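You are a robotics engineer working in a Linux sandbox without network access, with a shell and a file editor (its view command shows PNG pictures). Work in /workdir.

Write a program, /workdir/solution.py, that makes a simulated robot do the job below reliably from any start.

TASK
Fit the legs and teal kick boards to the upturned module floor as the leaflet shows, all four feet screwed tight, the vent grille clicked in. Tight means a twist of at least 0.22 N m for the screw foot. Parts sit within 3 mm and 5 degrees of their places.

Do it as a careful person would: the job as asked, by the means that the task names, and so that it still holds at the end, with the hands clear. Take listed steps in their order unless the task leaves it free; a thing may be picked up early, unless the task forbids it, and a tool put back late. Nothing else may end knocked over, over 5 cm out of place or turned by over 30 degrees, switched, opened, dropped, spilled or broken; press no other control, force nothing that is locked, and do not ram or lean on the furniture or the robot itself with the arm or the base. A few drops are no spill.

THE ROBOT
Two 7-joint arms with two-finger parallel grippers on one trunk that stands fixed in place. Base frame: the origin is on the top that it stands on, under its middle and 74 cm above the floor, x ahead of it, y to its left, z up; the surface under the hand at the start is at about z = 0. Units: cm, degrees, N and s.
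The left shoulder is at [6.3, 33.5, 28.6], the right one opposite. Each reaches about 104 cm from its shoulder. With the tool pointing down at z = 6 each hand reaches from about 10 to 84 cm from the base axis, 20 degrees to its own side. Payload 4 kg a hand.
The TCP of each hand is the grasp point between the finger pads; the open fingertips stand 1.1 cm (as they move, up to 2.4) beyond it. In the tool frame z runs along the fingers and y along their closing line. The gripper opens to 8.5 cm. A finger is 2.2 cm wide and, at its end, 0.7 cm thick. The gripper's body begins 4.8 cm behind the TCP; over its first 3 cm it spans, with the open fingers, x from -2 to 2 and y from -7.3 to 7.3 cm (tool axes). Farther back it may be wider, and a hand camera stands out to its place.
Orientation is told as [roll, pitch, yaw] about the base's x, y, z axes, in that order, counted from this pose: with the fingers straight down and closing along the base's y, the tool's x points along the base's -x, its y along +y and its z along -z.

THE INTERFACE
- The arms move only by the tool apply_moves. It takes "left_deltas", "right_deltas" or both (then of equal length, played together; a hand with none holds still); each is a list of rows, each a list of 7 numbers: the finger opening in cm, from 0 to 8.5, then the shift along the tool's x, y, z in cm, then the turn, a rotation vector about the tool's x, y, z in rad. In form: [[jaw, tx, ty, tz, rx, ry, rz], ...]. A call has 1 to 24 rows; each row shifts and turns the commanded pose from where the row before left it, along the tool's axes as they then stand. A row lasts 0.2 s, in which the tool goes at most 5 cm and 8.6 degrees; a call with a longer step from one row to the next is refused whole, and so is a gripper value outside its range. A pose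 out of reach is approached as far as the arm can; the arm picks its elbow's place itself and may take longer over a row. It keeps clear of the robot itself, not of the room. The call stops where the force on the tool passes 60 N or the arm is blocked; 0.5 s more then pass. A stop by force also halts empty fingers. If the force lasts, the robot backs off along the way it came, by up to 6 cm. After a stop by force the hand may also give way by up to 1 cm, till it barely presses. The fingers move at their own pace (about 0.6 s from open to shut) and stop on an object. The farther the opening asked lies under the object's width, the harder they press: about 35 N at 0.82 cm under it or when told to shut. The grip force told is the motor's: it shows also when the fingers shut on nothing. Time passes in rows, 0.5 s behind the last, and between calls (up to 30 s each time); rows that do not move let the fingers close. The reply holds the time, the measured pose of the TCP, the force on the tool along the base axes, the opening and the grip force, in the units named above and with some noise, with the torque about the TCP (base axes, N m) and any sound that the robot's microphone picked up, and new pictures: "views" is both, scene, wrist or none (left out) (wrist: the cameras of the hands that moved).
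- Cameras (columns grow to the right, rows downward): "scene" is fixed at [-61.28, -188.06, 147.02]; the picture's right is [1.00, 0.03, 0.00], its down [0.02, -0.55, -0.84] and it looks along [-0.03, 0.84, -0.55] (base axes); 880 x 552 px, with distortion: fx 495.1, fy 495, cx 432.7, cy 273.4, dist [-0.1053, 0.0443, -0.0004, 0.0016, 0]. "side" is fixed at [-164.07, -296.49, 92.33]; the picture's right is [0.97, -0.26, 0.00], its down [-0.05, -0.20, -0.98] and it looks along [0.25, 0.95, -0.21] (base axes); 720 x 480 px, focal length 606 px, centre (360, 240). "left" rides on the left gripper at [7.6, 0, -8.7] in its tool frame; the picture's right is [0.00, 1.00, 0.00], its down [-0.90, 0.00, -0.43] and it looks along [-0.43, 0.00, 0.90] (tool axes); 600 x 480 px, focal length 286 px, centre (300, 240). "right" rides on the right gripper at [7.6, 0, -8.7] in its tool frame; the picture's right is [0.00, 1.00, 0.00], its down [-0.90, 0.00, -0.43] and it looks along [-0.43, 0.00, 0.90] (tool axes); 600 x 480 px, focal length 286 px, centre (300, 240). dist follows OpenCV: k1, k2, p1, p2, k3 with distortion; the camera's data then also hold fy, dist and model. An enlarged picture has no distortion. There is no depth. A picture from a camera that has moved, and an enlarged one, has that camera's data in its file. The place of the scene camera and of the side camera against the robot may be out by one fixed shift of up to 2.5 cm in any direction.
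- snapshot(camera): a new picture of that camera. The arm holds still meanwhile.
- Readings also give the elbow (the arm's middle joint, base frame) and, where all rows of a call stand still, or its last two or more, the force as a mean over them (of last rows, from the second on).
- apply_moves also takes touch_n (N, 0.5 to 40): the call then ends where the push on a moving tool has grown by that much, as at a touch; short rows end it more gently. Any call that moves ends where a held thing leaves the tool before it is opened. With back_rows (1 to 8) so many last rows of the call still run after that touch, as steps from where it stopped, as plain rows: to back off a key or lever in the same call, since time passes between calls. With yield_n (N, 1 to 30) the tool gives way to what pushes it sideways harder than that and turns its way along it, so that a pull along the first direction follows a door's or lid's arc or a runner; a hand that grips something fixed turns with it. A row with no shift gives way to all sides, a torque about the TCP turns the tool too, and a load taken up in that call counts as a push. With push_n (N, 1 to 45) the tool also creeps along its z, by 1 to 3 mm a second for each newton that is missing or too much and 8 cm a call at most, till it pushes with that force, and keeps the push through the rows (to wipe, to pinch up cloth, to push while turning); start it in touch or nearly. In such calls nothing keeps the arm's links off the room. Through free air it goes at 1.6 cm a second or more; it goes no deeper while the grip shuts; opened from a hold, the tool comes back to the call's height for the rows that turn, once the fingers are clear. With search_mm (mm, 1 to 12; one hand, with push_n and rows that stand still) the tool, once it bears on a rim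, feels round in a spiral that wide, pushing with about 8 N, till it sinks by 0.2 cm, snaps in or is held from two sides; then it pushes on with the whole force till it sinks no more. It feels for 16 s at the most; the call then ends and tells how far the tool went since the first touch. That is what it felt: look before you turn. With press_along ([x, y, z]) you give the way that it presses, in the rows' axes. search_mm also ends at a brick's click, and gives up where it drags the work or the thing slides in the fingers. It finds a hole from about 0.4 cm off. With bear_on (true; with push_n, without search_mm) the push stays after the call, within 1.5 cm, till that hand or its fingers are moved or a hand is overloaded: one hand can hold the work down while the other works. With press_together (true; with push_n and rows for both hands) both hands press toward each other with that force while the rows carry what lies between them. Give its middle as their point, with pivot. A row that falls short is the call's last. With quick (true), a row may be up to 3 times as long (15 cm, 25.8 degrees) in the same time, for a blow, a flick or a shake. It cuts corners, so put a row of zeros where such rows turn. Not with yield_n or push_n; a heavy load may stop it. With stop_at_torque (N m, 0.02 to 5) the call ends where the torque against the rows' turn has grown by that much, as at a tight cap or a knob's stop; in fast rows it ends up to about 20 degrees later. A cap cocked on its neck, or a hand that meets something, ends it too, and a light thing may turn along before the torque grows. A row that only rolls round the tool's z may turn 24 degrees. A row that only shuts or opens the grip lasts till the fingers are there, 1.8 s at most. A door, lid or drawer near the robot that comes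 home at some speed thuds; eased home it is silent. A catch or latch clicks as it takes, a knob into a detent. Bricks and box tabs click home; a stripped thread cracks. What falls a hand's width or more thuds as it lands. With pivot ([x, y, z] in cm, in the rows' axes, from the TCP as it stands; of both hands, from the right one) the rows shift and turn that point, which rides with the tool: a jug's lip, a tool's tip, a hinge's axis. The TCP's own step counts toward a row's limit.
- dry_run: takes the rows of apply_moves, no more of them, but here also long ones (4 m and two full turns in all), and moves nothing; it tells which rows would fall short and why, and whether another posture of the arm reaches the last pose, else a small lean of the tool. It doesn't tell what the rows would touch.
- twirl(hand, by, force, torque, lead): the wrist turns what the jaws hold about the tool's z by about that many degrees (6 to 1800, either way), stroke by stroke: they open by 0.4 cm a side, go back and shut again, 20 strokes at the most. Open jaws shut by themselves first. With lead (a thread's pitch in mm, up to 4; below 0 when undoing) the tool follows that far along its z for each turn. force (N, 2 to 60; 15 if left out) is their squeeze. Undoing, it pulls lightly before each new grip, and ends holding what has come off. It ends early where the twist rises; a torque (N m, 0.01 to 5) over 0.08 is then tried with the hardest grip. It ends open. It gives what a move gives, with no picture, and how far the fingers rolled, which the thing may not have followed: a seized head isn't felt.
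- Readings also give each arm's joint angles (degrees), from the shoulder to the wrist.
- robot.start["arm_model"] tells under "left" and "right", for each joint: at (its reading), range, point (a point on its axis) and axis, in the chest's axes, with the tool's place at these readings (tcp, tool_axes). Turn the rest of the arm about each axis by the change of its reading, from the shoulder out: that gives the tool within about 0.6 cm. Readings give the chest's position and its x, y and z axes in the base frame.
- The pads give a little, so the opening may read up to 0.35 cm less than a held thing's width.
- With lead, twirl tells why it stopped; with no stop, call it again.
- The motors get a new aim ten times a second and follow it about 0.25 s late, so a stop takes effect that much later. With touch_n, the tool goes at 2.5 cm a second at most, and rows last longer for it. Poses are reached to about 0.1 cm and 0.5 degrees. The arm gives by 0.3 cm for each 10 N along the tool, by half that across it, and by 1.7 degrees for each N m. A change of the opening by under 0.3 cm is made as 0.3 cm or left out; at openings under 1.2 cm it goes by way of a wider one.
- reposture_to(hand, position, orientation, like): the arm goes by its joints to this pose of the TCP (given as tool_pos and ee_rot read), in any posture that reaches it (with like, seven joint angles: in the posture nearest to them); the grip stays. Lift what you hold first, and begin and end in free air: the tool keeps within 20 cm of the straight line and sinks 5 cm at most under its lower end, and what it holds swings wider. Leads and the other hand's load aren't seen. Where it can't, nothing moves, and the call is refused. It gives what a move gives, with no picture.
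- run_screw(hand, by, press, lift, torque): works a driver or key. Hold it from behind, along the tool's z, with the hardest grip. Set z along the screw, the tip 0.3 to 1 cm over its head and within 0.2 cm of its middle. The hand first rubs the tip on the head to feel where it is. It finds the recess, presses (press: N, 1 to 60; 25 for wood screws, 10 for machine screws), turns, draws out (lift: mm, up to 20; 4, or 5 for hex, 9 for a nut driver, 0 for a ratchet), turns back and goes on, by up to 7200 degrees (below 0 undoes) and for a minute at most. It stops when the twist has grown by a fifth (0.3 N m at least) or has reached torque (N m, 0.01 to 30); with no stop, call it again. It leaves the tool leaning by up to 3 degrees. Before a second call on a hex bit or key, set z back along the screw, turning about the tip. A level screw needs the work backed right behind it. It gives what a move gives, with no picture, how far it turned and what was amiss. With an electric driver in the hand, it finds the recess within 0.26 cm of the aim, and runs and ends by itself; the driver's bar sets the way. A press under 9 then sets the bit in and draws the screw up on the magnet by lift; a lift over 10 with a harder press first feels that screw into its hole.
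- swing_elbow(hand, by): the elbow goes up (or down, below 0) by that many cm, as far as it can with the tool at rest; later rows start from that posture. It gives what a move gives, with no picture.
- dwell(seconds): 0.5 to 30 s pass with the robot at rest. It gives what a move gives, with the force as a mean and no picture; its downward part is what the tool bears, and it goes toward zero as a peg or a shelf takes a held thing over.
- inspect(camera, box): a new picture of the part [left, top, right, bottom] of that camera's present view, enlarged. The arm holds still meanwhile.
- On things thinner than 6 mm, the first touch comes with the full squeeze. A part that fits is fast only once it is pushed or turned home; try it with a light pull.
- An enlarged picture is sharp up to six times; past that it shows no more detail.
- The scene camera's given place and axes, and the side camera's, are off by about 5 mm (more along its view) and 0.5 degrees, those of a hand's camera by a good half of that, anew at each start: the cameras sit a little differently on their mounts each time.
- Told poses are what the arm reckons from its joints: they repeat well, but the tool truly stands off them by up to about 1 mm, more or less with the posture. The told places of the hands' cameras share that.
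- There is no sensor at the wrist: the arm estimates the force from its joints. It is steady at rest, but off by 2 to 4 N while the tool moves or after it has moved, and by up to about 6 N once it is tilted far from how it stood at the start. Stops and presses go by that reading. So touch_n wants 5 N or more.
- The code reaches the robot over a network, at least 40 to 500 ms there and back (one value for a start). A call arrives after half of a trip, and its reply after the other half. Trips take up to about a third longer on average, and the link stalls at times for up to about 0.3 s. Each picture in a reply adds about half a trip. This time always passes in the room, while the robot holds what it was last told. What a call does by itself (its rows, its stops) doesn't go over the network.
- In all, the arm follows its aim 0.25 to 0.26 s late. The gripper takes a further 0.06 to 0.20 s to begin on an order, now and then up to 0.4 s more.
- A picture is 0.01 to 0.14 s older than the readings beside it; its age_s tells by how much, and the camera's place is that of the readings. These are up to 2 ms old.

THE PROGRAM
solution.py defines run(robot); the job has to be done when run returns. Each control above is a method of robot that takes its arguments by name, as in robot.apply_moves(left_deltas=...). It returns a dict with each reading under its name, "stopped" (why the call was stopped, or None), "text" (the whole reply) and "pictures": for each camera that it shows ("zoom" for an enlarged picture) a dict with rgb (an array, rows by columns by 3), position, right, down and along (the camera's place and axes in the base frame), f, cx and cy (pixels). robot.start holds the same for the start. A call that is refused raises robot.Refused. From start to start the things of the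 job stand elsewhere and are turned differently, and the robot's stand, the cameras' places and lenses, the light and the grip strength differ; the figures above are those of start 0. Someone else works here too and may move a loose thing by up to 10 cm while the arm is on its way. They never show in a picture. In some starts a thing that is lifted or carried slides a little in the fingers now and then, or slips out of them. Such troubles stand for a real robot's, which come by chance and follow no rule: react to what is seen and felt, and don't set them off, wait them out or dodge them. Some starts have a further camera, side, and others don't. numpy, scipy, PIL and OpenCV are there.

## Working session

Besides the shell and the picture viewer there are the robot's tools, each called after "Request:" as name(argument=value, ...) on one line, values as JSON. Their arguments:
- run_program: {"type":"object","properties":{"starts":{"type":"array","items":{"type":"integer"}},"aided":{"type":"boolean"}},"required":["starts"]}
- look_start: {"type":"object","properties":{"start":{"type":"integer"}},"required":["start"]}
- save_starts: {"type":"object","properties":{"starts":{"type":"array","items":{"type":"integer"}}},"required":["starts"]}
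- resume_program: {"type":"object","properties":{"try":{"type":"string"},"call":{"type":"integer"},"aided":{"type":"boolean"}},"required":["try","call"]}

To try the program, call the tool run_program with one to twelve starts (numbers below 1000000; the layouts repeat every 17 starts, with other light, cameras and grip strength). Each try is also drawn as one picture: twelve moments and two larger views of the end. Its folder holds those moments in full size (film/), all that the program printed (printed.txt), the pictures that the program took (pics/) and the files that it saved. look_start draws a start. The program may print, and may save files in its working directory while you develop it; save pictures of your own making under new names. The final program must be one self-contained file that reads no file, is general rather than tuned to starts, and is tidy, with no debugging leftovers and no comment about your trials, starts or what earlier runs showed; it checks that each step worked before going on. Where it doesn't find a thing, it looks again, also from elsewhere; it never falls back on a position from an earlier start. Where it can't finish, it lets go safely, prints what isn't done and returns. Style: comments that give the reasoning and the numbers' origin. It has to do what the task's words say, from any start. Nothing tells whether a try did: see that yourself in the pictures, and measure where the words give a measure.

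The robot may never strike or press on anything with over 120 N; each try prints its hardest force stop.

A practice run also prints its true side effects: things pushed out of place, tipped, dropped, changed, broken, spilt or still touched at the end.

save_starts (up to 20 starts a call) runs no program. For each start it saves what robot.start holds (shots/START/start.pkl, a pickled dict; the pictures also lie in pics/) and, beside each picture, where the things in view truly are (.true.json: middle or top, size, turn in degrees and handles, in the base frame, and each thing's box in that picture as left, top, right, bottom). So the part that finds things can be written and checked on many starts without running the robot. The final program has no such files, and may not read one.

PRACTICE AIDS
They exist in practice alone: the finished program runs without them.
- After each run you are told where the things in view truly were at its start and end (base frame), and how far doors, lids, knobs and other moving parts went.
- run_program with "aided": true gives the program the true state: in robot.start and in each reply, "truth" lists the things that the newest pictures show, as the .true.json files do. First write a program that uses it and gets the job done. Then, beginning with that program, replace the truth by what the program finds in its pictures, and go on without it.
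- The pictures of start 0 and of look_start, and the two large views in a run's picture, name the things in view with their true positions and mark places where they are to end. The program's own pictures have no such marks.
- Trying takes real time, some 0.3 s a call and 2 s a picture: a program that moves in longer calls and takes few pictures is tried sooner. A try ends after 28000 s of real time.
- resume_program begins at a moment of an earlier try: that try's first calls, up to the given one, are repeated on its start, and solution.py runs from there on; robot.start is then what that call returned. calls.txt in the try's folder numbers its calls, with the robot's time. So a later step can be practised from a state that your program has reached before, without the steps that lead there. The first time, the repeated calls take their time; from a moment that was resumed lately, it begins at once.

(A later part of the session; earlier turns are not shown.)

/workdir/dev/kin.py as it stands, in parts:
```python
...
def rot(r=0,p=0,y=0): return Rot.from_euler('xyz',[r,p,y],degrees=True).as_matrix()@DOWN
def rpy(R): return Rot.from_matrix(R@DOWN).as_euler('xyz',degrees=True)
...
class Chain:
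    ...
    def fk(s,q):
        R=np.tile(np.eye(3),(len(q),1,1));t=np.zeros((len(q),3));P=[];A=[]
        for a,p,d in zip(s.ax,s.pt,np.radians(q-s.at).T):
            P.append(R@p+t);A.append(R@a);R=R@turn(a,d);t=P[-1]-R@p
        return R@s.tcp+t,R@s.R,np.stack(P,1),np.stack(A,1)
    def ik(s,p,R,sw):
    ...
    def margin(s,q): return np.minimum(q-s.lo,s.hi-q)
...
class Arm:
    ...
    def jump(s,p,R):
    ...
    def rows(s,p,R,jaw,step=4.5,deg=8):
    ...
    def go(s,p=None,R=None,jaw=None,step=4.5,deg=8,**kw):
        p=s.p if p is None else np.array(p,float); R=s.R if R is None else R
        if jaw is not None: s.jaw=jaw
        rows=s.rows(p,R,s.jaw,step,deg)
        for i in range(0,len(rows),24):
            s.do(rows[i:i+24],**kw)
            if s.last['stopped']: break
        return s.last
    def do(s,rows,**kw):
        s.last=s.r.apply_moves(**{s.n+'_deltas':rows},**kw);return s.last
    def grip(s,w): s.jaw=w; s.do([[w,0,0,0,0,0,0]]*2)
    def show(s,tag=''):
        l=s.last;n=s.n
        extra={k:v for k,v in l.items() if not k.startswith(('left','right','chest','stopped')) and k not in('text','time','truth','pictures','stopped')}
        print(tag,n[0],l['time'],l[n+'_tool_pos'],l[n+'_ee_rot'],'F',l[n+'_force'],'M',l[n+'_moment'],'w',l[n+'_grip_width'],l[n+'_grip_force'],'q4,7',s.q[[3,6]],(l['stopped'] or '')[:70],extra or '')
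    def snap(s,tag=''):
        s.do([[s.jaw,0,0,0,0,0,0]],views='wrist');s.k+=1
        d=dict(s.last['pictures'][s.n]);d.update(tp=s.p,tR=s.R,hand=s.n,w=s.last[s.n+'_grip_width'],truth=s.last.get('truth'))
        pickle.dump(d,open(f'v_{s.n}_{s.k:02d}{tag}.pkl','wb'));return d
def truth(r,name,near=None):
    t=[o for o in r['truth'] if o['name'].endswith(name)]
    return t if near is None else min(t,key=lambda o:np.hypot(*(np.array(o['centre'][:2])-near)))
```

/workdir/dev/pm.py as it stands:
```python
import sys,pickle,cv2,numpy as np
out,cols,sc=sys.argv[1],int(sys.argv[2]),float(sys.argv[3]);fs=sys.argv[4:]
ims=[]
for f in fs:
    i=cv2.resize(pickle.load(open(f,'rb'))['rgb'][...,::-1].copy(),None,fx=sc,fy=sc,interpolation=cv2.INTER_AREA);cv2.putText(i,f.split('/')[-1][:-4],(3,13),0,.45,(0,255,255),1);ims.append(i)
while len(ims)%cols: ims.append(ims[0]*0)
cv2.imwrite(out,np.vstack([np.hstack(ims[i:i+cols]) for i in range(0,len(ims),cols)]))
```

View /workdir/pics/m.png

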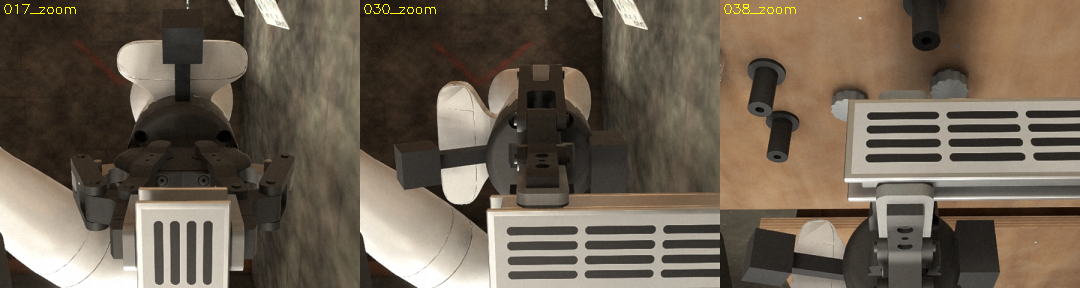

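View /workdir/pics/m2.png

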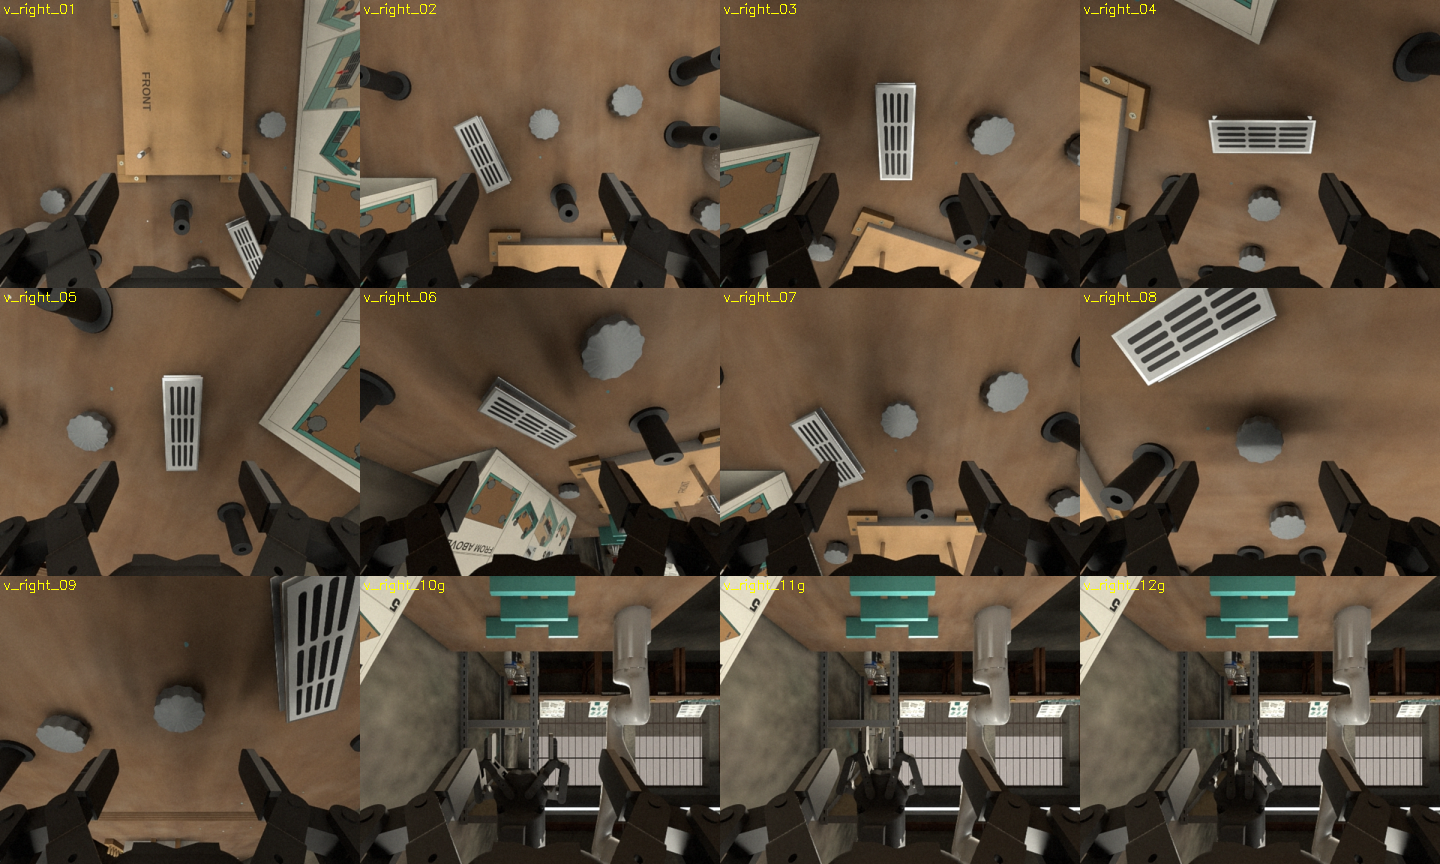

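```bash
cd /workdir && cat > dev/t.py <<'EOF'

def run(robot):
    L=Arm(robot,'left');A=Arm(robot,'right')
    A.show('s');L.show('s')
    sg=np.sign(A.c.fk(A.q[None])[3][0,6]@A.R[:,2]);tot=0
    for k in range(9):
        room=165-sg*A.q[6];n=int(np.ceil(room/23.5));a=room/n
        A.do([[0,0,0,.125*a/360,0,0,np.radians(a)]]*n,stop_at_torque=.3)
        tot+=room-(165-sg*A.q[6]);A.show('turn %d'%tot)
        if A.last['stopped']: break
        back=165+sg*A.q[6];n=int(np.ceil(back/23.5))
        A.do([[5.2,0,0,0,0,0,0]]+[[5.2,0,0,0,0,0,-np.radians(back/n)]]*n+[[0,0,0,0,0,0,0]]);A.show('back')
    A.last=robot.twirl(hand='right',by=240,force=15,torque=.6,lead=1.25);A.show('twirl')
    A.go(A.p+[0,0,12],jaw=6);A.snap();print(truth(A.last,'foot',[38,-14]))
    A.jump([44,-36,20],rot(0,0,120));A.snap()
    g=truth(A.last,'grille')[0];print(g);c=np.array(g['centre']);yw=np.radians(g['yaw'])
    Lx=np.array([np.cos(yw),np.sin(yw),0]);H=np.array([-Lx[1],Lx[0],0]);N=np.array([0,0,1.])
    G=np.c_[Lx,np.cross(H,Lx),H]
    a=np.radians(30);z=Lx*np.sin(a)-N*np.cos(a)
    R=np.c_[np.cross(H,z),H,z];R2=np.c_[-np.cross(H,z),-H,z]
    if R2[2,0]>0: R=R2
    p=c-3.7*Lx;p[2]=2.5
    A.jump(p-8*z,R);A.go(p-3*z,R,jaw=5.5);A.go(p,R,touch_n=10);A.show('down');A.grip(0);A.show('grip')
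    gp,gR=A.R.T@(c-A.p),A.R.T@G
    A.go(p+[0,0,14],R);A.snap();A.show('up')
    best=None
    for yaw in range(0,360,15):
      for roll in (-30,0,30):
        for pit in (-30,0,30):
          for s in (1,-1):
            W=Rot.from_euler('xyz',[roll,pit,yaw],degrees=True).as_matrix();P=np.array([36,-2,26.])
            Rg=W@gR.T;pg=P-Rg@gp
            b=np.radians(10);zt=W@[-np.sin(b),0,-np.cos(b)];yt=s*W[:,1];Rt=np.c_[np.cross(yt,zt),yt,zt];pt=P+W@[.6,0,1.6]
            sc=0
            for arm,pp,RR in((A,pg,Rg),(L,pt,Rt)):
                q,ok=arm.c.ik(pp,RR,np.array([-30.,0,30]));m=np.minimum(arm.c.margin(q).min(1),35)-99*~ok;sc+=m.max()
            sc-=(abs(roll)+abs(pit))/30+ 20*max(0,Rg[1,2]*-1)+20*max(0,Rt[1,2])+5*(Rt[:,0]@W[:,0]<0)
            if best is None or sc>best[0]: best=sc,pg,Rg,pt,Rt,(yaw,roll,pit,s)
    sc,pg,Rg,pt,Rt,inf=best;print(sc,inf,pg,rpy(Rg),pt,rpy(Rt))
    A.jump(pg,Rg);A.go(pg,Rg);A.show('giver');A.snap();print(truth(A.last,'grille'))
    L.jump(pt-12*Rt[:,2],Rt);L.go(pt-5*Rt[:,2],Rt,jaw=4);L.show('near');L.snap()
    print(robot.dry_run(left_deltas=L.rows(pt,Rt,4))['text'])
    L.go(pt,Rt,touch_n=8);L.show('on');L.snap();A.snap()
    L.grip(0);L.show('took');A.grip(6);A.show('gave');A.go(pg-6*Rg[:,2],Rg);A.show('away');L.snap();A.snap();print(truth(L.last,'grille'))
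    A.jump([36,-45,25],rot(0,0,120))
EOF
cat dev/kin.py dev/t.py > solution.py
```

```text
(no output)
```

Request:
resume_program(try="010_start0", call=143, aided=true)

```text
start 0: the program ran to its end; ended at 411 s after 36 calls; force stops 0; side effects: plinth vent is still touched; picture: runs/014_start0/film.png
truly, at the start (base frame, cm): plinth leg middle [14.7, -36.0, 2.8], turned 165.0 degrees; plinth leg middle [14.7, -45.3, 2.8], turned -38.0 degrees; plinth leg middle [57.4, -43.3, 2.8], turned -99.0 degrees; plinth leg middle [32.2, -26.2, 2.8], turned -107.0 degrees; short kick board middle [34.5, 18.0, 3.4], turned 0.0 degrees; short kick board middle [34.5, 27.0, 3.4], turned 0.0 degrees; long kick board middle [35.5, 35.8, 3.4], turned 0.0 degrees; screw foot middle [35.3, -37.6, 1.1], turned 139.0 degrees; screw foot middle [23.7, -40.9, 1.1], turned -39.0 degrees; screw foot middle [47.3, -10.5, 1.1], turned -102.0 degrees; vent grille middle [44.4, -33.1, 0.9], turned 115.0 degrees; plinth leaflet middle [61.9, -8.2, 13.3], turned -90.0 degrees; module floor middle [32.5, -5.0, 4.3], turned -90.0 degrees
truly, at the end (base frame, cm): plinth leg middle [26.7, -14.6, 4.6], turned -176.0 degrees; plinth leg middle [26.7, 4.4, 4.6], turned 18.0 degrees; plinth leg middle [38.3, -14.5, 4.6], turned -67.0 degrees; plinth leg middle [38.4, 4.5, 4.6], turned -78.0 degrees; short kick board middle [32.5, -15.9, 4.7], turned 0.0 degrees; short kick board middle [32.6, 5.8, 4.7], turned 180.0 degrees; long kick board middle [25.5, -5.1, 4.7], turned -90.0 degrees; screw foot middle [9.7, -23.7, 1.1], turned -124.0 degrees; screw foot middle [38.3, -14.5, 8.8], turned 77.0 degrees; screw foot middle [23.7, -40.9, 1.1], turned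 -39.0 degrees; screw foot middle [47.3, -10.5, 1.1], turned -102.0 degrees; vent grille middle [36.0, -2.0, 26.0], turned 60.0 degrees; module floor middle [32.5, -5.0, 4.3], turned -90.0 degrees; plinth leaflet middle [61.9, -8.2, 13.3], turned -90.0 degrees
.9 -48.7]  
back r 316.2 [38.38, -14.55, 10.77] [-0.2, -0.1, -45.1] F [-2.0, -3.7, 2.3] M [0.03, -0.25, -0.05] w 4.29 35.0 q4,7 [115.2  49. ]  
turn 405 r 319.9 [38.29, -14.48, 10.71] [-0.3, -0.2, 173.8] F [-1.3, -0.8, 0.4] M [0.15, 0.0, 0.03] w 4.26 34.9 q4,7 [117.9 -13.6] stopped in row 7 (right hand): the torque grew by the amount asked; th 
twirl r 340.4 [38.32, -14.53, 10.6] [0.1, -0.2, 114.1] F [-0.9, 0.2, -0.1] M [-0.12, -0.26, 0.19] w 6.35 0.1 q4,7 [118.  -68.5]  {'fingers rolled': 240.0, 'strokes': 3}
{'name': 'screw foot', 'centre': [38.3, -14.5, 8.8], 'size': [4.3, 4.3, 2.1], 'yaw': 77.0, 'tilt': 0, 'foot_top_z': [7.8, 9.9]}
jump dev 1.7 sink 0.0 dq 0.6 None
{'name': 'vent grille', 'centre': [44.4, -33.1, 0.9], 'size': [11.0, 1.8, 3.9], 'yaw': 115.0, 'tilt': 90, 'foot_top_z': [0.0, 1.8]}
jump dev 0.2 sink -0.0 dq 2.5 None
down r 362.3 [45.93, -36.44, 2.53] [-0.2, 30.0, -65.3] F [0.1, -1.1, -0.2] M [0.08, -0.04, 0.08] w 5.55 0.1 q4,7 [ 96.3 150.2]  
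grip r 364.6 [45.96, -36.5, 2.52] [0.0, 30.5, -65.3] F [0.8, -1.1, 1.1] M [0.03, 0.05, 0.05] w 3.88 34.8 q4,7 [ 96.  150.5]  
up r 367.5 [45.89, -36.35, 16.47] [0.3, 29.8, -65.2] F [-0.8, -1.2, -0.2] M [0.18, -0.2, 0.05] w 3.88 34.5 q4,7 [ 92.2 143.6]  
70.0 (60, 0, 0, -1) [35.53 -6.05 26.02] [ -89.85   -0.26 -150.5 ] [36.3  -1.48 27.6 ] [   0.  -10. -120.]
jump dev 3.2 sink 0.1 dq 1.2 None
giver r 376.2 [35.49, -6.08, 25.99] [-90.1, -0.5, -150.8] F [0.8, -2.4, -0.3] M [0.13, 0.13, 0.11] w 3.88 33.5 q4,7 [106.5  65.1]  
[{'name': 'vent grille', 'centre': [35.8, -1.9, 26.0], 'size': [11.0, 1.8, 3.9], 'yaw': 60.0, 'tilt': 177, 'foot_top_z': [24.0, 28.0]}]
jump dev 4.7 sink 0.0 dq 1.3 None
near l 389.7 [36.61, -0.77, 32.54] [-0.3, -10.2, -119.9] F [0.1, 1.1, 0.3] M [-0.49, 0.01, 0.1] w 4.03 0.1 q4,7 [ 81.5 -98.8]  
every row is in reach
on l 394.3 [36.33, -1.48, 27.52] [0.0, -9.9, -119.9] F [0.0, 1.0, 0.6] M [-0.19, -0.04, -0.11] w 3.99 0.1 q4,7 [ 88.1 -98.5]  
took l 398.8 [36.23, -1.4, 27.51] [-0.6, -10.0, -119.8] F [-1.7, 2.9, 1.1] M [0.03, 0.3, -0.17] w 1.82 35.0 q4,7 [ 87.8 -98.4]  
gave r 400.5 [35.53, -6.0, 25.95] [-90.0, -0.4, -150.7] F [0.6, -3.1, 0.7] M [0.11, 0.06, 0.0] w 6.08 0.1 q4,7 [106.3  65.1]  
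away r 401.9 [38.5, -11.34, 26.06] [-89.7, -0.4, -150.5] F [0.5, -2.4, 0.8] M [0.13, 0.06, 0.08] w 6.08 0.0 q4,7 [99.4 61.8]  
[{'name': 'vent grille', 'centre': [36.0, -2.0, 26.0], 'size': [11.0, 1.8, 3.9], 'yaw': 60.0, 'tilt': 179, 'foot_top_z': [24.0, 28.0]}]
jump dev 5.2 sink 4.4 dq 5.3 None
```

```bash
cd /workdir && head -9 runs/014_start0/printed.txt | cut -c1-260; ls runs/014_start0; python dev/pm.py pics/m.png 4 0.6 runs/014_start0/v_*.pkl
```

```text
s r 279.2 [38.33, -14.5, 11.03] [0.2, -0.1, 149.7] F [0.2, 0.4, 0.9] M [-0.11, -0.16, 0.0] w 4.22 34.9 q4,7 [116.5 -60.7] stopped in row 8 (right hand): the force on the tool changed by as muc {'arm_model': {'left': {'at': [29.98, 42.06, -12.68, 50.43, 8.49, 8
s l 279.2 [33.98, 33.97, 29.99] [0.0, -0.1, 90.1] F [1.2, 0.2, -0.1] M [-0.14, 0.0, 0.05] w 3.0 0.1 q4,7 [110.8  91.2] stopped in row 8 (right hand): the force on the tool changed by as muc {'arm_model': {'left': {'at': [29.98, 42.06, -12.68, 50.43, 8.49, 88.2
turn 46 r 281.4 [38.29, -14.47, 10.99] [0.3, -0.1, 45.3] F [-3.8, -3.6, -2.2] M [-0.01, -0.34, 0.08] w 4.22 34.1 q4,7 [ 118.5 -107.6]  
back r 287.7 [38.37, -14.55, 11.01] [0.1, -0.1, -41.8] F [-1.0, -4.6, -0.4] M [0.15, -0.25, 0.08] w 4.14 34.5 q4,7 [115.3  51.6]  
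turn 147 r 291.2 [38.28, -14.55, 10.87] [-0.3, -0.1, 101.4] F [-4.3, -6.3, 1.0] M [-0.09, -0.76, 0.0] w 3.99 29.2 q4,7 [119.  -48.5]  
back r 297.2 [38.38, -14.53, 10.94] [0.3, 0.1, -44.8] F [-1.7, -2.1, 2.5] M [0.14, -0.07, 0.06] w 4.22 34.9 q4,7 [115.5  49.1]  
turn 245 r 301.1 [38.32, -14.47, 10.82] [-0.3, 0.1, 100.8] F [-4.3, -3.0, 0.1] M [0.2, -0.34, -0.04] w 4.14 33.7 q4,7 [118.8 -49.2]  
back r 306.9 [38.36, -14.52, 10.79] [0.2, 0.1, -44.6] F [-1.5, -0.3, -1.0] M [-0.12, -0.37, 0.12] w 4.29 34.9 q4,7 [115.5  49.1]  
turn 343 r 310.3 [38.28, -14.47, 10.71] [-0.1, -0.2, 100.8] F [-4.5, -3.6, -0.6] M [-0.16, -0.14, 0.01] w 4.29 34.0 q4,7 [118.9 -48.7]  
calls.txt
film
film.png
pics
printed.txt
solution.py
v_left_01.pkl
v_left_02.pkl
v_left_03.pkl
v_right_01.pkl
v_right_02.pkl
v_right_03.pkl
v_right_04.pkl
v_right_05.pkl
v_right_06.pkl
```

View /workdir/pics/m.png

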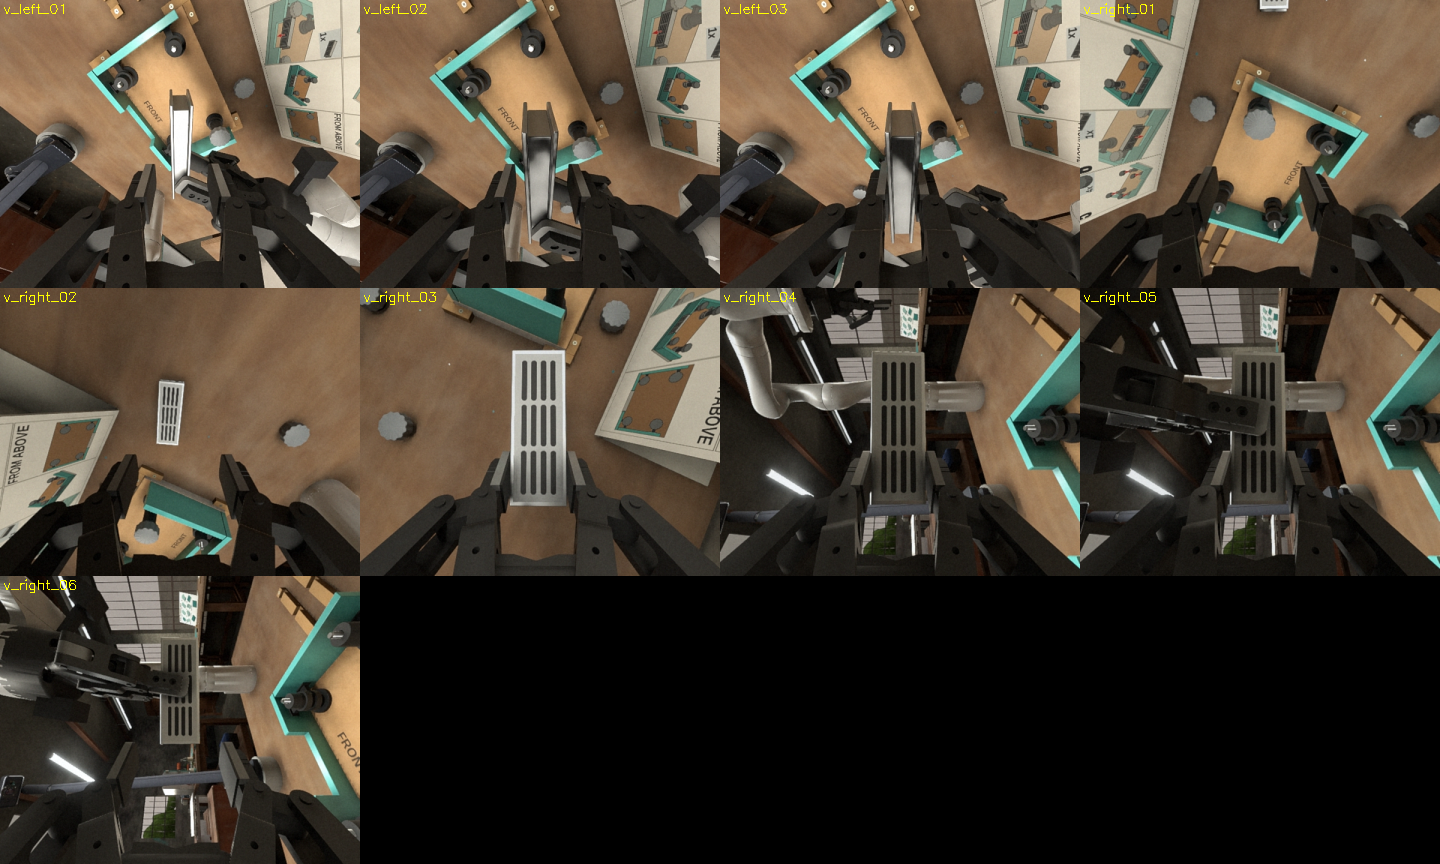

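```bash
cd /workdir && cat runs/014_start0/calls.txt | tail -36 | tr '\n' ';'
```

```text
144 281.4 s apply_moves;145 287.7 s apply_moves;146 291.2 s apply_moves;147 297.2 s apply_moves;148 301.1 s apply_moves;149 306.9 s apply_moves;150 310.3 s apply_moves;151 316.2 s apply_moves;152 319.9 s apply_moves;153 340.4 s twirl;154 341.9 s apply_moves;155 343.1 s apply_moves;156 346.5 s reposture_to;157 347.7 s apply_moves;158 358.8 s reposture_to;159 360.2 s apply_moves;160 362.3 s apply_moves;161 364.6 s apply_moves;162 366.3 s apply_moves;163 367.5 s apply_moves;164 375.1 s reposture_to;165 376.2 s apply_moves;166 377.4 s apply_moves;167 388.3 s reposture_to;168 389.7 s apply_moves;169 390.8 s apply_moves;170 391.4 s dry_run;171 394.3 s apply_moves;172 395.5 s apply_moves;173 396.8 s apply_moves;174 398.8 s apply_moves;175 400.5 s apply_moves;176 401.9 s apply_moves;177 403.0 s apply_moves;178 404.4 s apply_moves;179 410.7 s reposture_to;
```

```bash
cd /workdir && cat > dev/t.py <<'EOF'

def run(robot):
    L=Arm(robot,'left');A=Arm(robot,'right')
    c=np.array([44.35,-33.0,14.85]);yw=np.radians(115)
    Lx=np.array([np.cos(yw),np.sin(yw),0]);H=-np.array([-Lx[1],Lx[0],0])
    G=np.c_[Lx,np.cross(H,Lx),H]
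    gp,gR=A.R.T@(c-A.p),A.R.T@G
    best=None
    for yaw in range(0,360,15):
      for roll in (-30,0,30):
        for pit in (-30,0,30):
          for s in (1,-1):
            W=Rot.from_euler('xyz',[roll,pit,yaw],degrees=True).as_matrix();P=np.array([36,-2,26.])
            Rg=W@gR.T;pg=P-Rg@gp
            b=np.radians(0);zt=W@[-np.sin(b),0,-np.cos(b)];yt=s*W[:,1];Rt=np.c_[np.cross(yt,zt),yt,zt];pt=P+W@[.3,0,1.7]
            sc=0
            for arm,pp,RR in((A,pg,Rg),(L,pt,Rt)):
                q,ok=arm.c.ik(pp,RR,np.array([-30.,0,30]));m=np.minimum(arm.c.margin(q).min(1),35)-99*~ok;sc+=m.max()
            sc-=(abs(roll)+abs(pit))/30+ 20*max(0,Rg[1,2]*-1)+20*max(0,Rt[1,2])+5*(Rt[:,0]@W[:,0]<0)
            if best is None or sc>best[0]: best=sc,pg,Rg,pt,Rt,(yaw,roll,pit,s),W
    sc,pg,Rg,pt,Rt,inf,W=best;print(sc,inf,pg,rpy(Rg),pt,rpy(Rt))
    A.jump(pg,Rg);A.go(pg,Rg);A.show('giver');print(truth(A.last,'grille') if 'truth' in A.last else '')
    L.jump(pt-12*Rt[:,2],Rt);L.go(pt-5*Rt[:,2],Rt,jaw=4);L.show('near');L.snap()
    L.go(pt,Rt,touch_n=8);L.show('on')
    L.grip(0);L.show('took');A.grip(6);A.show('gave');A.go(pg-6*Rg[:,2],Rg);A.show('away');L.snap();A.snap();g=truth(L.last,'grille')[0];print(g)
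    off=L.R.T@(np.array(g['centre'])-L.p);print(off)
    A.jump([36,-45,25],rot(0,0,120))
    R=rot(0,0,90);seat=np.array([23.2,-5.05,5.65])-R@off
    L.jump(seat+[0,0,10],R);L.go(seat+[0,0,4.3],R);L.go(seat+[0,0,4.3],R);L.snap();print(truth(L.last,'grille'))
    for e in ([.25,0,0],[0,.3,0]):
        L.go(seat+e+[0,0,4.3],R);L.go(seat+e+[0,0,2],R,touch_n=12,step=.5);L.show('e%s'%e);print(L.p-seat);L.go(seat+e+[0,0,4.3],R)
    L.go(seat+[0,0,4.3],R);L.go(seat+[0,0,-.5],R,touch_n=7,step=.5);L.show('touch');print(L.p-seat);L.snap()
    for k in range(3):
        L.go(L.p+[0,0,-.8],R,touch_n=30,step=.2);L.show('push');print(L.p-seat,L.last['text'][:600])
    L.snap();L.grip(3.5);L.go(L.p+[0,0,8]);L.snap();print(truth(L.last,'grille'))
EOF
cat dev/kin.py dev/t.py > solution.py
```

```text
(no output)
```

Request:
resume_program(try="014_start0", call=163, aided=true)

```text
start 0: the program ran to its end; ended at 448 s after 34 calls; force stops 0; side effects: none; picture: runs/015_start0/film.png
truly, at the start (base frame, cm): plinth leg middle [14.7, -36.0, 2.8], turned 165.0 degrees; plinth leg middle [14.7, -45.3, 2.8], turned -38.0 degrees; plinth leg middle [57.4, -43.3, 2.8], turned -99.0 degrees; plinth leg middle [32.2, -26.2, 2.8], turned -107.0 degrees; short kick board middle [34.5, 18.0, 3.4], turned 0.0 degrees; short kick board middle [34.5, 27.0, 3.4], turned 0.0 degrees; long kick board middle [35.5, 35.8, 3.4], turned 0.0 degrees; screw foot middle [35.3, -37.6, 1.1], turned 139.0 degrees; screw foot middle [23.7, -40.9, 1.1], turned -39.0 degrees; screw foot middle [47.3, -10.5, 1.1], turned -102.0 degrees; vent grille middle [44.4, -33.1, 0.9], turned 115.0 degrees; plinth leaflet middle [61.9, -8.2, 13.3], turned -90.0 degrees; module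 floor middle [32.5, -5.0, 4.3], turned -90.0 degrees
truly, at the end (base frame, cm): plinth leg middle [26.7, -14.5, 4.6], turned -176.0 degrees; plinth leg middle [26.7, 4.4, 4.6], turned 18.0 degrees; plinth leg middle [38.3, -14.5, 4.6], turned -67.0 degrees; plinth leg middle [38.3, 4.4, 4.6], turned -77.0 degrees; short kick board middle [32.5, -15.9, 4.7], turned 0.0 degrees; short kick board middle [32.4, 5.8, 4.7], turned 180.0 degrees; long kick board middle [25.5, -5.1, 4.7], turned -90.0 degrees; screw foot middle [9.7, -23.7, 1.1], turned -124.0 degrees; screw foot middle [38.3, -14.5, 8.8], turned 77.0 degrees; screw foot middle [23.7, -40.9, 1.1], turned -39.0 degrees; screw foot middle [46.4, -9.8, 1.1], turned -68.0 degrees; vent grille middle [23.3, -5.2, 7.9], turned -90.0 degrees; module floor middle [32.5, -5.0, 4.3], turned -90.0 degrees; plinth leaflet middle [42.1, 17.1, 8.2], turned -74.0 degrees
] w 1.79 35.0 q4,7 [108.7  23.7] stopped in row 7 (left hand): the force on the tool changed by as much 
[0.06 0.01 2.17]
push l 437.7 [23.19, -5.38, 9.48] [-0.4, -0.1, 90.0] F [-1.2, 4.3, 17.9] M [-0.02, 0.02, 0.16] w 1.79 35.0 q4,7 [108.8  22.9]  
[ 0.05 -0.03  2.15] time: 437.7
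left_tool_pos: [23.19, -5.38, 9.48]
left_ee_rot: [-0.4, -0.1, 90.0]
left_force: [-1.2, 4.3, 17.9]
left_moment: [-0.02, 0.02, 0.16]
left_grip_width: 1.79
left_grip_force: 35.0
left_joint angles: [65.2, 31.3, -1.0, 108.8, 1.3, 39.8, 22.9]
left_elbow: [15.6, 13.41, 64.5]
right_tool_pos: [36.0, -45.0, 25.01]
right_ee_rot: [-0.1, 0.1, 120.2]
right_force: [-0.8, -0.2, 0.0]
right_moment: [-0.06, -0.33, 0.11]
right_grip_width: 6.0
right_grip_force: 0.1
right_joint angles: [-22.6, 5.9, -0.6, 111.5, 0.1, 62.4, -37.9]
right_elbow: [9.78, -35.2, 70.4]
left joints allow a turn about the tool's 
push l 439.6 [23.25, -5.44, 9.31] [-0.1, 0.5, 90.1] F [-0.8, 7.5, 29.4] M [-0.31, 0.28, 0.09] w 1.79 34.4 q4,7 [109.2  23.4]  
[ 0.11 -0.09  1.98] time: 439.6
left_tool_pos: [23.25, -5.44, 9.31]
left_ee_rot: [-0.1, 0.5, 90.1]
left_force: [-0.8, 7.5, 29.4]
left_moment: [-0.31, 0.28, 0.09]
left_grip_width: 1.79
left_grip_force: 34.4
left_joint angles: [64.6, 31.4, -1.4, 109.2, 1.0, 39.0, 23.4]
left_elbow: [15.89, 13.4, 64.51]
right_tool_pos: [36.0, -45.0, 25.02]
right_ee_rot: [-0.1, 0.1, 120.2]
right_force: [-0.8, -0.2, -0.1]
right_moment: [-0.07, -0.33, 0.11]
right_grip_width: 6.0
right_grip_force: 0.0
right_joint angles: [-22.6, 5.9, -0.6, 111.5, 0.1, 62.4, -37.9]
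right_elbow: [9.78, -35.2, 70.4]
left joints allow a turn about the tool's
push l 441.5 [23.28, -5.61, 8.55] [0.2, 0.3, 89.8] F [-1.4, 5.1, 29.9] M [-0.37, 0.08, 0.11] w 1.79 34.3 q4,7 [108.9  23.8]  
[ 0.14 -0.26  1.22] time: 441.5
left_tool_pos: [23.28, -5.61, 8.55]
left_ee_rot: [0.2, 0.3, 89.8]
left_force: [-1.4, 5.1, 29.9]
left_moment: [-0.37, 0.08, 0.11]
left_grip_width: 1.79
left_grip_force: 34.3
left_joint angles: [64.3, 32.5, -1.7, 108.9, 0.9, 38.4, 23.8]
left_elbow: [16.3, 12.89, 64.11]
right_tool_pos: [36.0, -45.0, 25.02]
right_ee_rot: [-0.1, 0.1, 120.2]
right_force: [-0.8, -0.2, -0.3]
right_moment: [-0.07, -0.34, 0.11]
right_grip_width: 6.0
right_grip_force: 0.1
right_joint angles: [-22.6, 5.9, -0.6, 111.5, 0.1, 62.4, -37.9]
right_elbow: [9.78, -35.2, 70.4]
left joints allow a turn about the tool's 
[{'name': 'vent grille', 'centre': [23.3, -5.2, 7.9], 'size': [11.0, 1.8, 3.9], 'yaw': -90.0, 'tilt': 10, 'foot_top_z': [5.0, 10.8]}]
```

```bash
cd /workdir && head -32 runs/015_start0/printed.txt | cut -c1-230; python dev/pm.py pics/m.png 4 0.6 runs/015_start0/v_*.pkl
```

```text
70.0 (180, 0, 0, -1) [39.7 -3.6 26. ] [90.4   0.17 29.8 ] [35.7 -2.  27.7] [ 0.  0. -0.]
refused dev 2.9 sink 0.1 it found no way there; nothing moved
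refused dev 3.7 sink 0.2 it found no way there; nothing moved
jump dev 34.3 sink 7.6 dq 1.1 None
giver r 385.6 [39.72, -3.59, 26.02] [90.5, 0.1, 29.7] F [0.4, -2.9, 0.1] M [0.21, 0.06, -0.07] w 3.88 34.1 q4,7 [96.9 59.7]  
[{'name': 'vent grille', 'centre': [36.0, -1.9, 26.0], 'size': [11.0, 1.8, 3.9], 'yaw': 179.0, 'tilt': 1, 'foot_top_z': [24.0, 28.1]}]
jump dev 5.7 sink 0.0 dq 1.7 None
near l 390.2 [35.63, -1.97, 32.68] [-0.2, 0.0, -0.3] F [0.8, 0.7, -0.1] M [0.0, 0.22, 0.05] w 3.99 0.0 q4,7 [ 77.7 131. ]  
on l 394.4 [35.69, -2.03, 27.67] [-0.1, 0.1, 0.2] F [-0.6, 0.5, 0.2] M [-0.06, -0.12, -0.11] w 3.99 0.0 q4,7 [ 84.6 130.3]  
took l 396.2 [35.65, -2.02, 27.67] [-0.1, 0.1, 0.1] F [-2.2, 1.5, 0.4] M [-0.04, -0.1, -0.19] w 1.79 34.6 q4,7 [ 84.6 130.4]  
gave r 397.9 [39.69, -3.57, 25.99] [90.3, 0.2, 29.9] F [0.6, -3.7, 0.9] M [0.14, 0.02, -0.11] w 6.0 0.0 q4,7 [96.8 59.4]  
away r 399.2 [42.68, -8.91, 25.96] [90.2, 0.2, 29.9] F [0.1, -3.1, 1.1] M [0.02, 0.03, -0.02] w 6.0 0.1 q4,7 [90.3 56.7]  
{'name': 'vent grille', 'centre': [36.0, -2.1, 26.0], 'size': [11.0, 1.8, 3.9], 'yaw': 180.0, 'tilt': 0, 'foot_top_z': [24.0, 28.0]}
[-0.3  -0.06  1.68]
jump dev 38.4 sink 0.7 dq 0.7 None
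jump dev 0.9 sink -0.0 dq 0.5 None
[{'name': 'vent grille', 'centre': [23.2, -5.0, 10.0], 'size': [11.0, 1.8, 3.9], 'yaw': -90.0, 'tilt': 0, 'foot_top_z': [8.0, 12.0]}]
e[0.25, 0, 0] l 425.5 [23.38, -5.35, 9.32] [0.0, -0.1, 89.9] F [-0.8, 0.1, 0.8] M [-0.23, 0.07, 0.21] w 1.79 35.2 q4,7 [108.6  24.3]  
[0.24 0.   1.99]
e[0, 0.3, 0] l 429.8 [23.18, -5.21, 9.71] [-0.3, -0.4, 90.0] F [0.1, -1.8, 8.2] M [0.16, -0.02, 0.32] w 1.79 34.9 q4,7 [108.6  23.2]  
[0.04 0.14 2.38]
touch l 434.4 [23.2, -5.34, 9.5] [0.2, 0.0, 90.0] F [0.0, 0.0, 0.1] M [-0.21, -0.05, 0.13] w 1.79 35.0 q4,7 [108.7  23.7] stopped in row 7 (left hand): the force on the tool changed by as much 
[0.06 0.01 2.17]
push l 437.7 [23.19, -5.38, 9.48] [-0.4, -0.1, 90.0] F [-1.2, 4.3, 17.9] M [-0.02, 0.02, 0.16] w 1.79 35.0 q4,7 [108.8  22.9]  
[ 0.05 -0.03  2.15] time: 437.7
left_tool_pos: [23.19, -5.38, 9.48]
left_ee_rot: [-0.4, -0.1, 90.0]
left_force: [-1.2, 4.3, 17.9]
left_moment: [-0.02, 0.02, 0.16]
left_grip_width: 1.79
left_grip_force: 35.0
left_joint angles: [65.2, 31.3, -1.0, 108.8, 1.3, 39.8, 22.9]
```

View /workdir/pics/m.png

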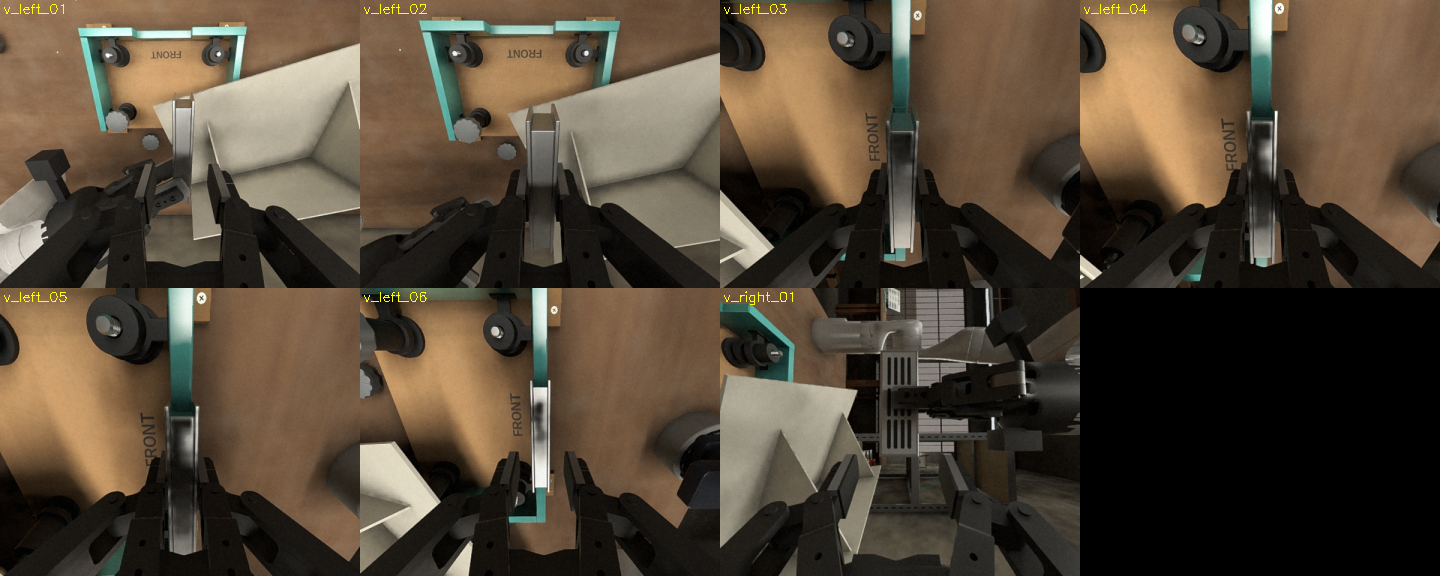

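View /workdir/runs/015_start0/film.png

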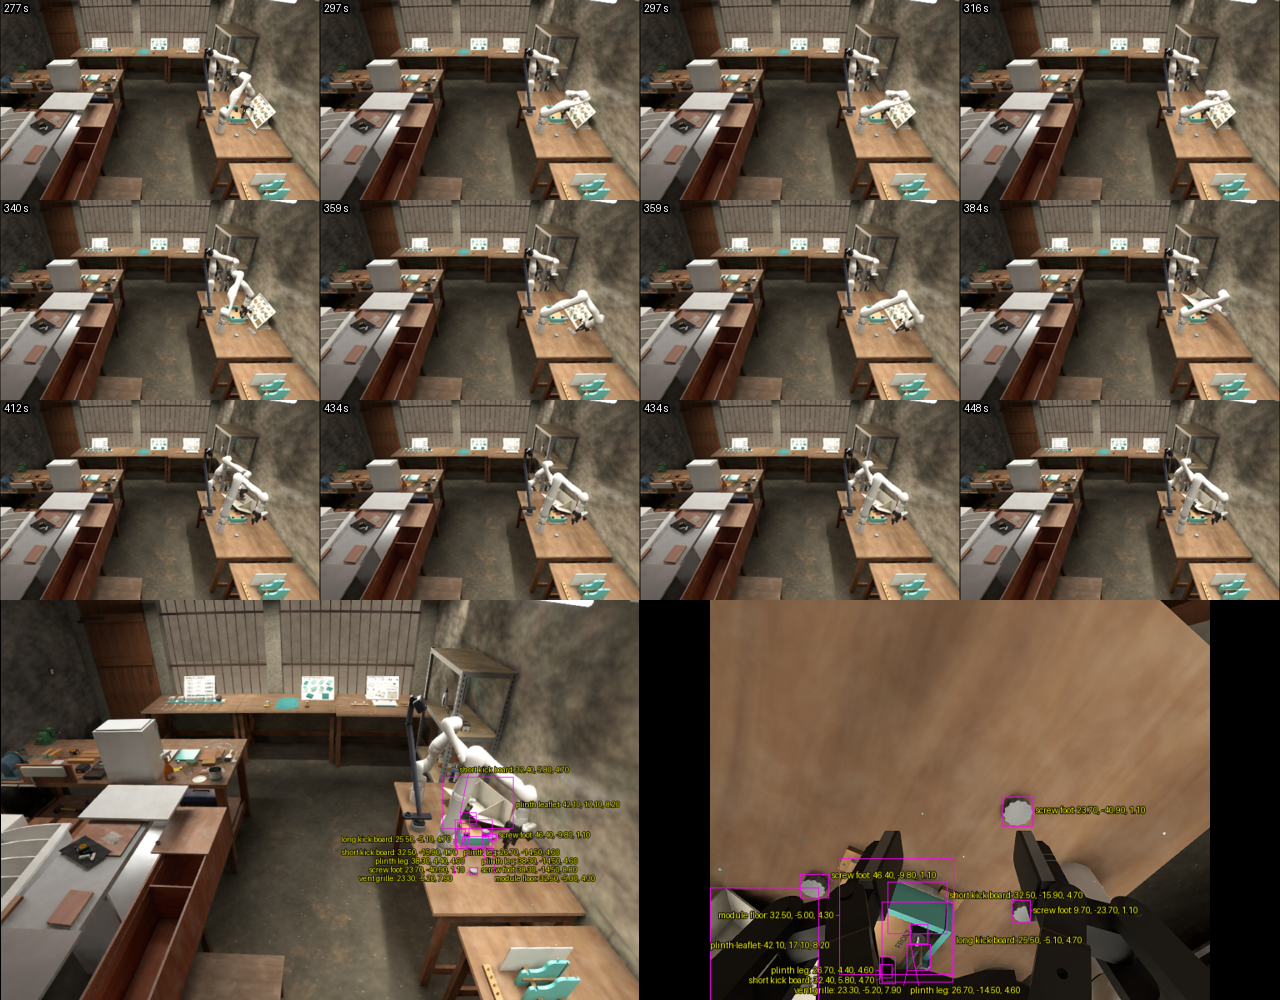

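```bash
cd /workdir && tail -22 runs/015_start0/calls.txt | tr '\n' ';'; grep -o "left joints allow.*" runs/015_start0/printed.txt | head -1
cat > dev/t.py <<'EOF'

def run(robot):
    L=Arm(robot,'left');L.jaw=0
    R=rot(0,0,90);seat=np.array([23.2,-5.05,5.65])-R@np.array([-0.3,-0.06,1.68])
    print(L.p-seat)
    for e in ([0,.1,0],[0,-.15,0],[0,.2,0]):
        L.go(seat+e+[0,0,4.3],R);L.go(seat+e+[0,0,4.3],R);L.go(seat+e+[0,0,2.8],R,touch_n=6,step=.5);L.show('e%s'%e);print(L.p-seat);L.go(seat+e+[0,0,4.3],R)
    L.snap();print(truth(L.last,'grille'))
    L.go(seat+[0,0,4.3],R);L.go(seat+[0,0,-.5],R,touch_n=7,step=.5);L.show('touch');print(L.p-seat);L.snap();print(truth(L.last,'grille'))
    for k in range(2):
        L.go(L.p+[0,0,-1.5],R,touch_n=30,step=.2);L.show('push');print(L.p-seat,L.last['text'][470:])
    L.snap();print(truth(L.last,'grille'));L.go(L.p+[0,0,.5]);L.show('pull');L.go(L.p-[0,0,.4]);L.grip(3.5);L.go(L.p+[0,0,8]);L.snap();print(truth(L.last,'grille'))
EOF
cat dev/kin.py dev/t.py > solution.py
```

```text
174 401.7 s apply_moves;175 412.0 s reposture_to;176 418.6 s reposture_to;177 419.9 s apply_moves;178 421.0 s apply_moves;179 422.2 s apply_moves;180 423.5 s apply_moves;181 425.5 s apply_moves;182 426.7 s apply_moves;183 427.8 s apply_moves;184 429.8 s apply_moves;185 430.9 s apply_moves;186 432.1 s apply_moves;187 434.4 s apply_moves;188 435.5 s apply_moves;189 437.7 s apply_moves;190 439.6 s apply_moves;191 441.5 s apply_moves;192 442.6 s apply_moves;193 445.1 s apply_moves;194 446.4 s apply_moves;195 447.5 s apply_moves;left joints allow a turn about the tool's 
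```

Request:
resume_program(try="015_start0", call=179, aided=true)

```text
start 0: the program ran to its end; ended at 441 s after 24 calls; force stops 0; side effects: none; picture: runs/016_start0/film.png
truly, at the start (base frame, cm): plinth leg middle [14.7, -36.0, 2.8], turned 165.0 degrees; plinth leg middle [14.7, -45.3, 2.8], turned -38.0 degrees; plinth leg middle [57.4, -43.3, 2.8], turned -99.0 degrees; plinth leg middle [32.2, -26.2, 2.8], turned -107.0 degrees; short kick board middle [34.5, 18.0, 3.4], turned 0.0 degrees; short kick board middle [34.5, 27.0, 3.4], turned 0.0 degrees; long kick board middle [35.5, 35.8, 3.4], turned 0.0 degrees; screw foot middle [35.3, -37.6, 1.1], turned 139.0 degrees; screw foot middle [23.7, -40.9, 1.1], turned -39.0 degrees; screw foot middle [47.3, -10.5, 1.1], turned -102.0 degrees; vent grille middle [44.4, -33.1, 0.9], turned 115.0 degrees; plinth leaflet middle [61.9, -8.2, 13.3], turned -90.0 degrees; module floor middle [32.5, -5.0, 4.3], turned -90.0 degrees
truly, at the end (base frame, cm): plinth leg middle [26.7, -14.6, 4.6], turned -176.0 degrees; plinth leg middle [26.7, 4.4, 4.6], turned 18.0 degrees; plinth leg middle [38.3, -14.5, 4.6], turned -67.0 degrees; plinth leg middle [38.4, 4.4, 4.6], turned -77.0 degrees; short kick board middle [32.5, -15.9, 4.7], turned 0.0 degrees; short kick board middle [32.6, 5.8, 4.7], turned 180.0 degrees; long kick board middle [25.5, -5.1, 4.7], turned -90.0 degrees; screw foot middle [9.7, -23.7, 1.1], turned -124.0 degrees; screw foot middle [38.3, -14.5, 8.8], turned 77.0 degrees; screw foot middle [23.7, -40.9, 1.1], turned -39.0 degrees; screw foot middle [47.3, -10.5, 1.1], turned -102.0 degrees; vent grille middle [43.9, -35.8, 0.9], turned 137.0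 degrees; module floor middle [32.5, -5.0, 4.3], turned -90.0 degrees; plinth leaflet middle [61.9, -8.2, 13.3], turned -90.0 degrees
[ 0.03 -0.01  4.34]
e[0, 0.1, 0] l 409.8 [23.12, -5.22, 10.13] [0.0, 0.0, 89.9] F [-0.8, 0.7, 0.3] M [-0.03, -0.13, -0.06] w 0.0 26.3 q4,7 [108.7  23.3]  
[-0.02  0.13  2.8 ]
e[0, -0.15, 0] l 414.9 [23.17, -5.47, 10.09] [0.0, -0.1, 89.9] F [-0.7, 0.1, 1.0] M [-0.14, -0.03, 0.01] w 0.0 26.2 q4,7 [108.1  23. ]  
[ 0.03 -0.12  2.76]
e[0, 0.2, 0] l 419.9 [23.17, -5.11, 10.16] [0.0, -0.1, 89.9] F [0.4, 1.0, 1.8] M [-0.5, 0.0, -0.03] w 0.0 26.8 q4,7 [108.7  23. ]  
[0.03 0.24 2.83]
[{'name': 'vent grille', 'centre': [43.9, -35.8, 0.9], 'size': [11.0, 1.8, 3.9], 'yaw': 137.0, 'tilt': 90, 'foot_top_z': [0.0, 1.8]}]
touch l 426.6 [23.18, -5.33, 6.81] [0.0, -0.1, 90.4] F [0.0, -0.2, 0.4] M [-0.13, 0.09, 0.08] w 0.0 26.0 q4,7 [110.  22.]  
[ 0.04  0.02 -0.52]
[{'name': 'vent grille', 'centre': [43.9, -35.8, 0.9], 'size': [11.0, 1.8, 3.9], 'yaw': 137.0, 'tilt': 90, 'foot_top_z': [0.0, 1.8]}]
push l 430.4 [23.22, -5.34, 6.55] [-0.1, 0.0, 90.0] F [-3.7, 6.2, 27.6] M [0.05, -0.01, 0.21] w 0.0 25.1 q4,7 [110.1  22.2]  
[ 0.08  0.01 -0.78] t angles: [-16.3, 6.0, 6.1, 111.4, -0.5, 62.7, -37.3]
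right_elbow: [10.09, -34.8, 70.38]
left joints allow a turn about the tool's z of: [210.0, -250.0]
chest position: [0.02, 0.01, 28.59]
chest axes: [[1.0, 0.0, 0.0002], [0.0, 1.0, 0.0], [-0.0002, 0.0, 1.0]]
push l 433.0 [23.19, -5.35, 6.56] [0.0, 0.0, 89.8] F [-0.8, 0.9, 2.7] M [-0.09, -0.11, 0.2] w 0.0 24.7 q4,7 [110.   22.1] stopped in row 8 (left hand): the force on the tool changed by as much 
[ 0.05  0.   -0.77] gles: [-16.3, 6.0, 6.1, 111.4, -0.5, 62.7, -37.3]
right_elbow: [10.09, -34.8, 70.38]
left joints allow a turn about the tool's z of: [210.0, -250.0]
chest position: [0.02, 0.01, 28.59]
chest axes: [[1.0, 0.0, 0.0], [0.0, 1.0, 0.0], [0.0, 0.0, 1.0]]
stopped in row 8 (left hand): the force on the tool changed by as much as was asked; the commanded pose now lies on the row's line, as far along as the tool got
[{'name': 'vent grille', 'centre': [43.9, -35.8, 0.9], 'size': [11.0, 1.8, 3.9], 'yaw': 137.0, 'tilt': 90, 'foot_top_z': [0.0, 1.8]}]
pull l 435.5 [23.21, -5.35, 7.03] [0.0, 0.0, 89.9] F [-0.1, 0.5, 0.1] M [-0.22, -0.09, 0.16] w 0.0 26.7 q4,7 [110.   22.1]  
[{'name': 'vent grille', 'centre': [43.9, -35.8, 0.9], 'size': [11.0, 1.8, 3.9], 'yaw': 137.0, 'tilt': 90, 'foot_top_z': [0.0, 1.8]}]
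```

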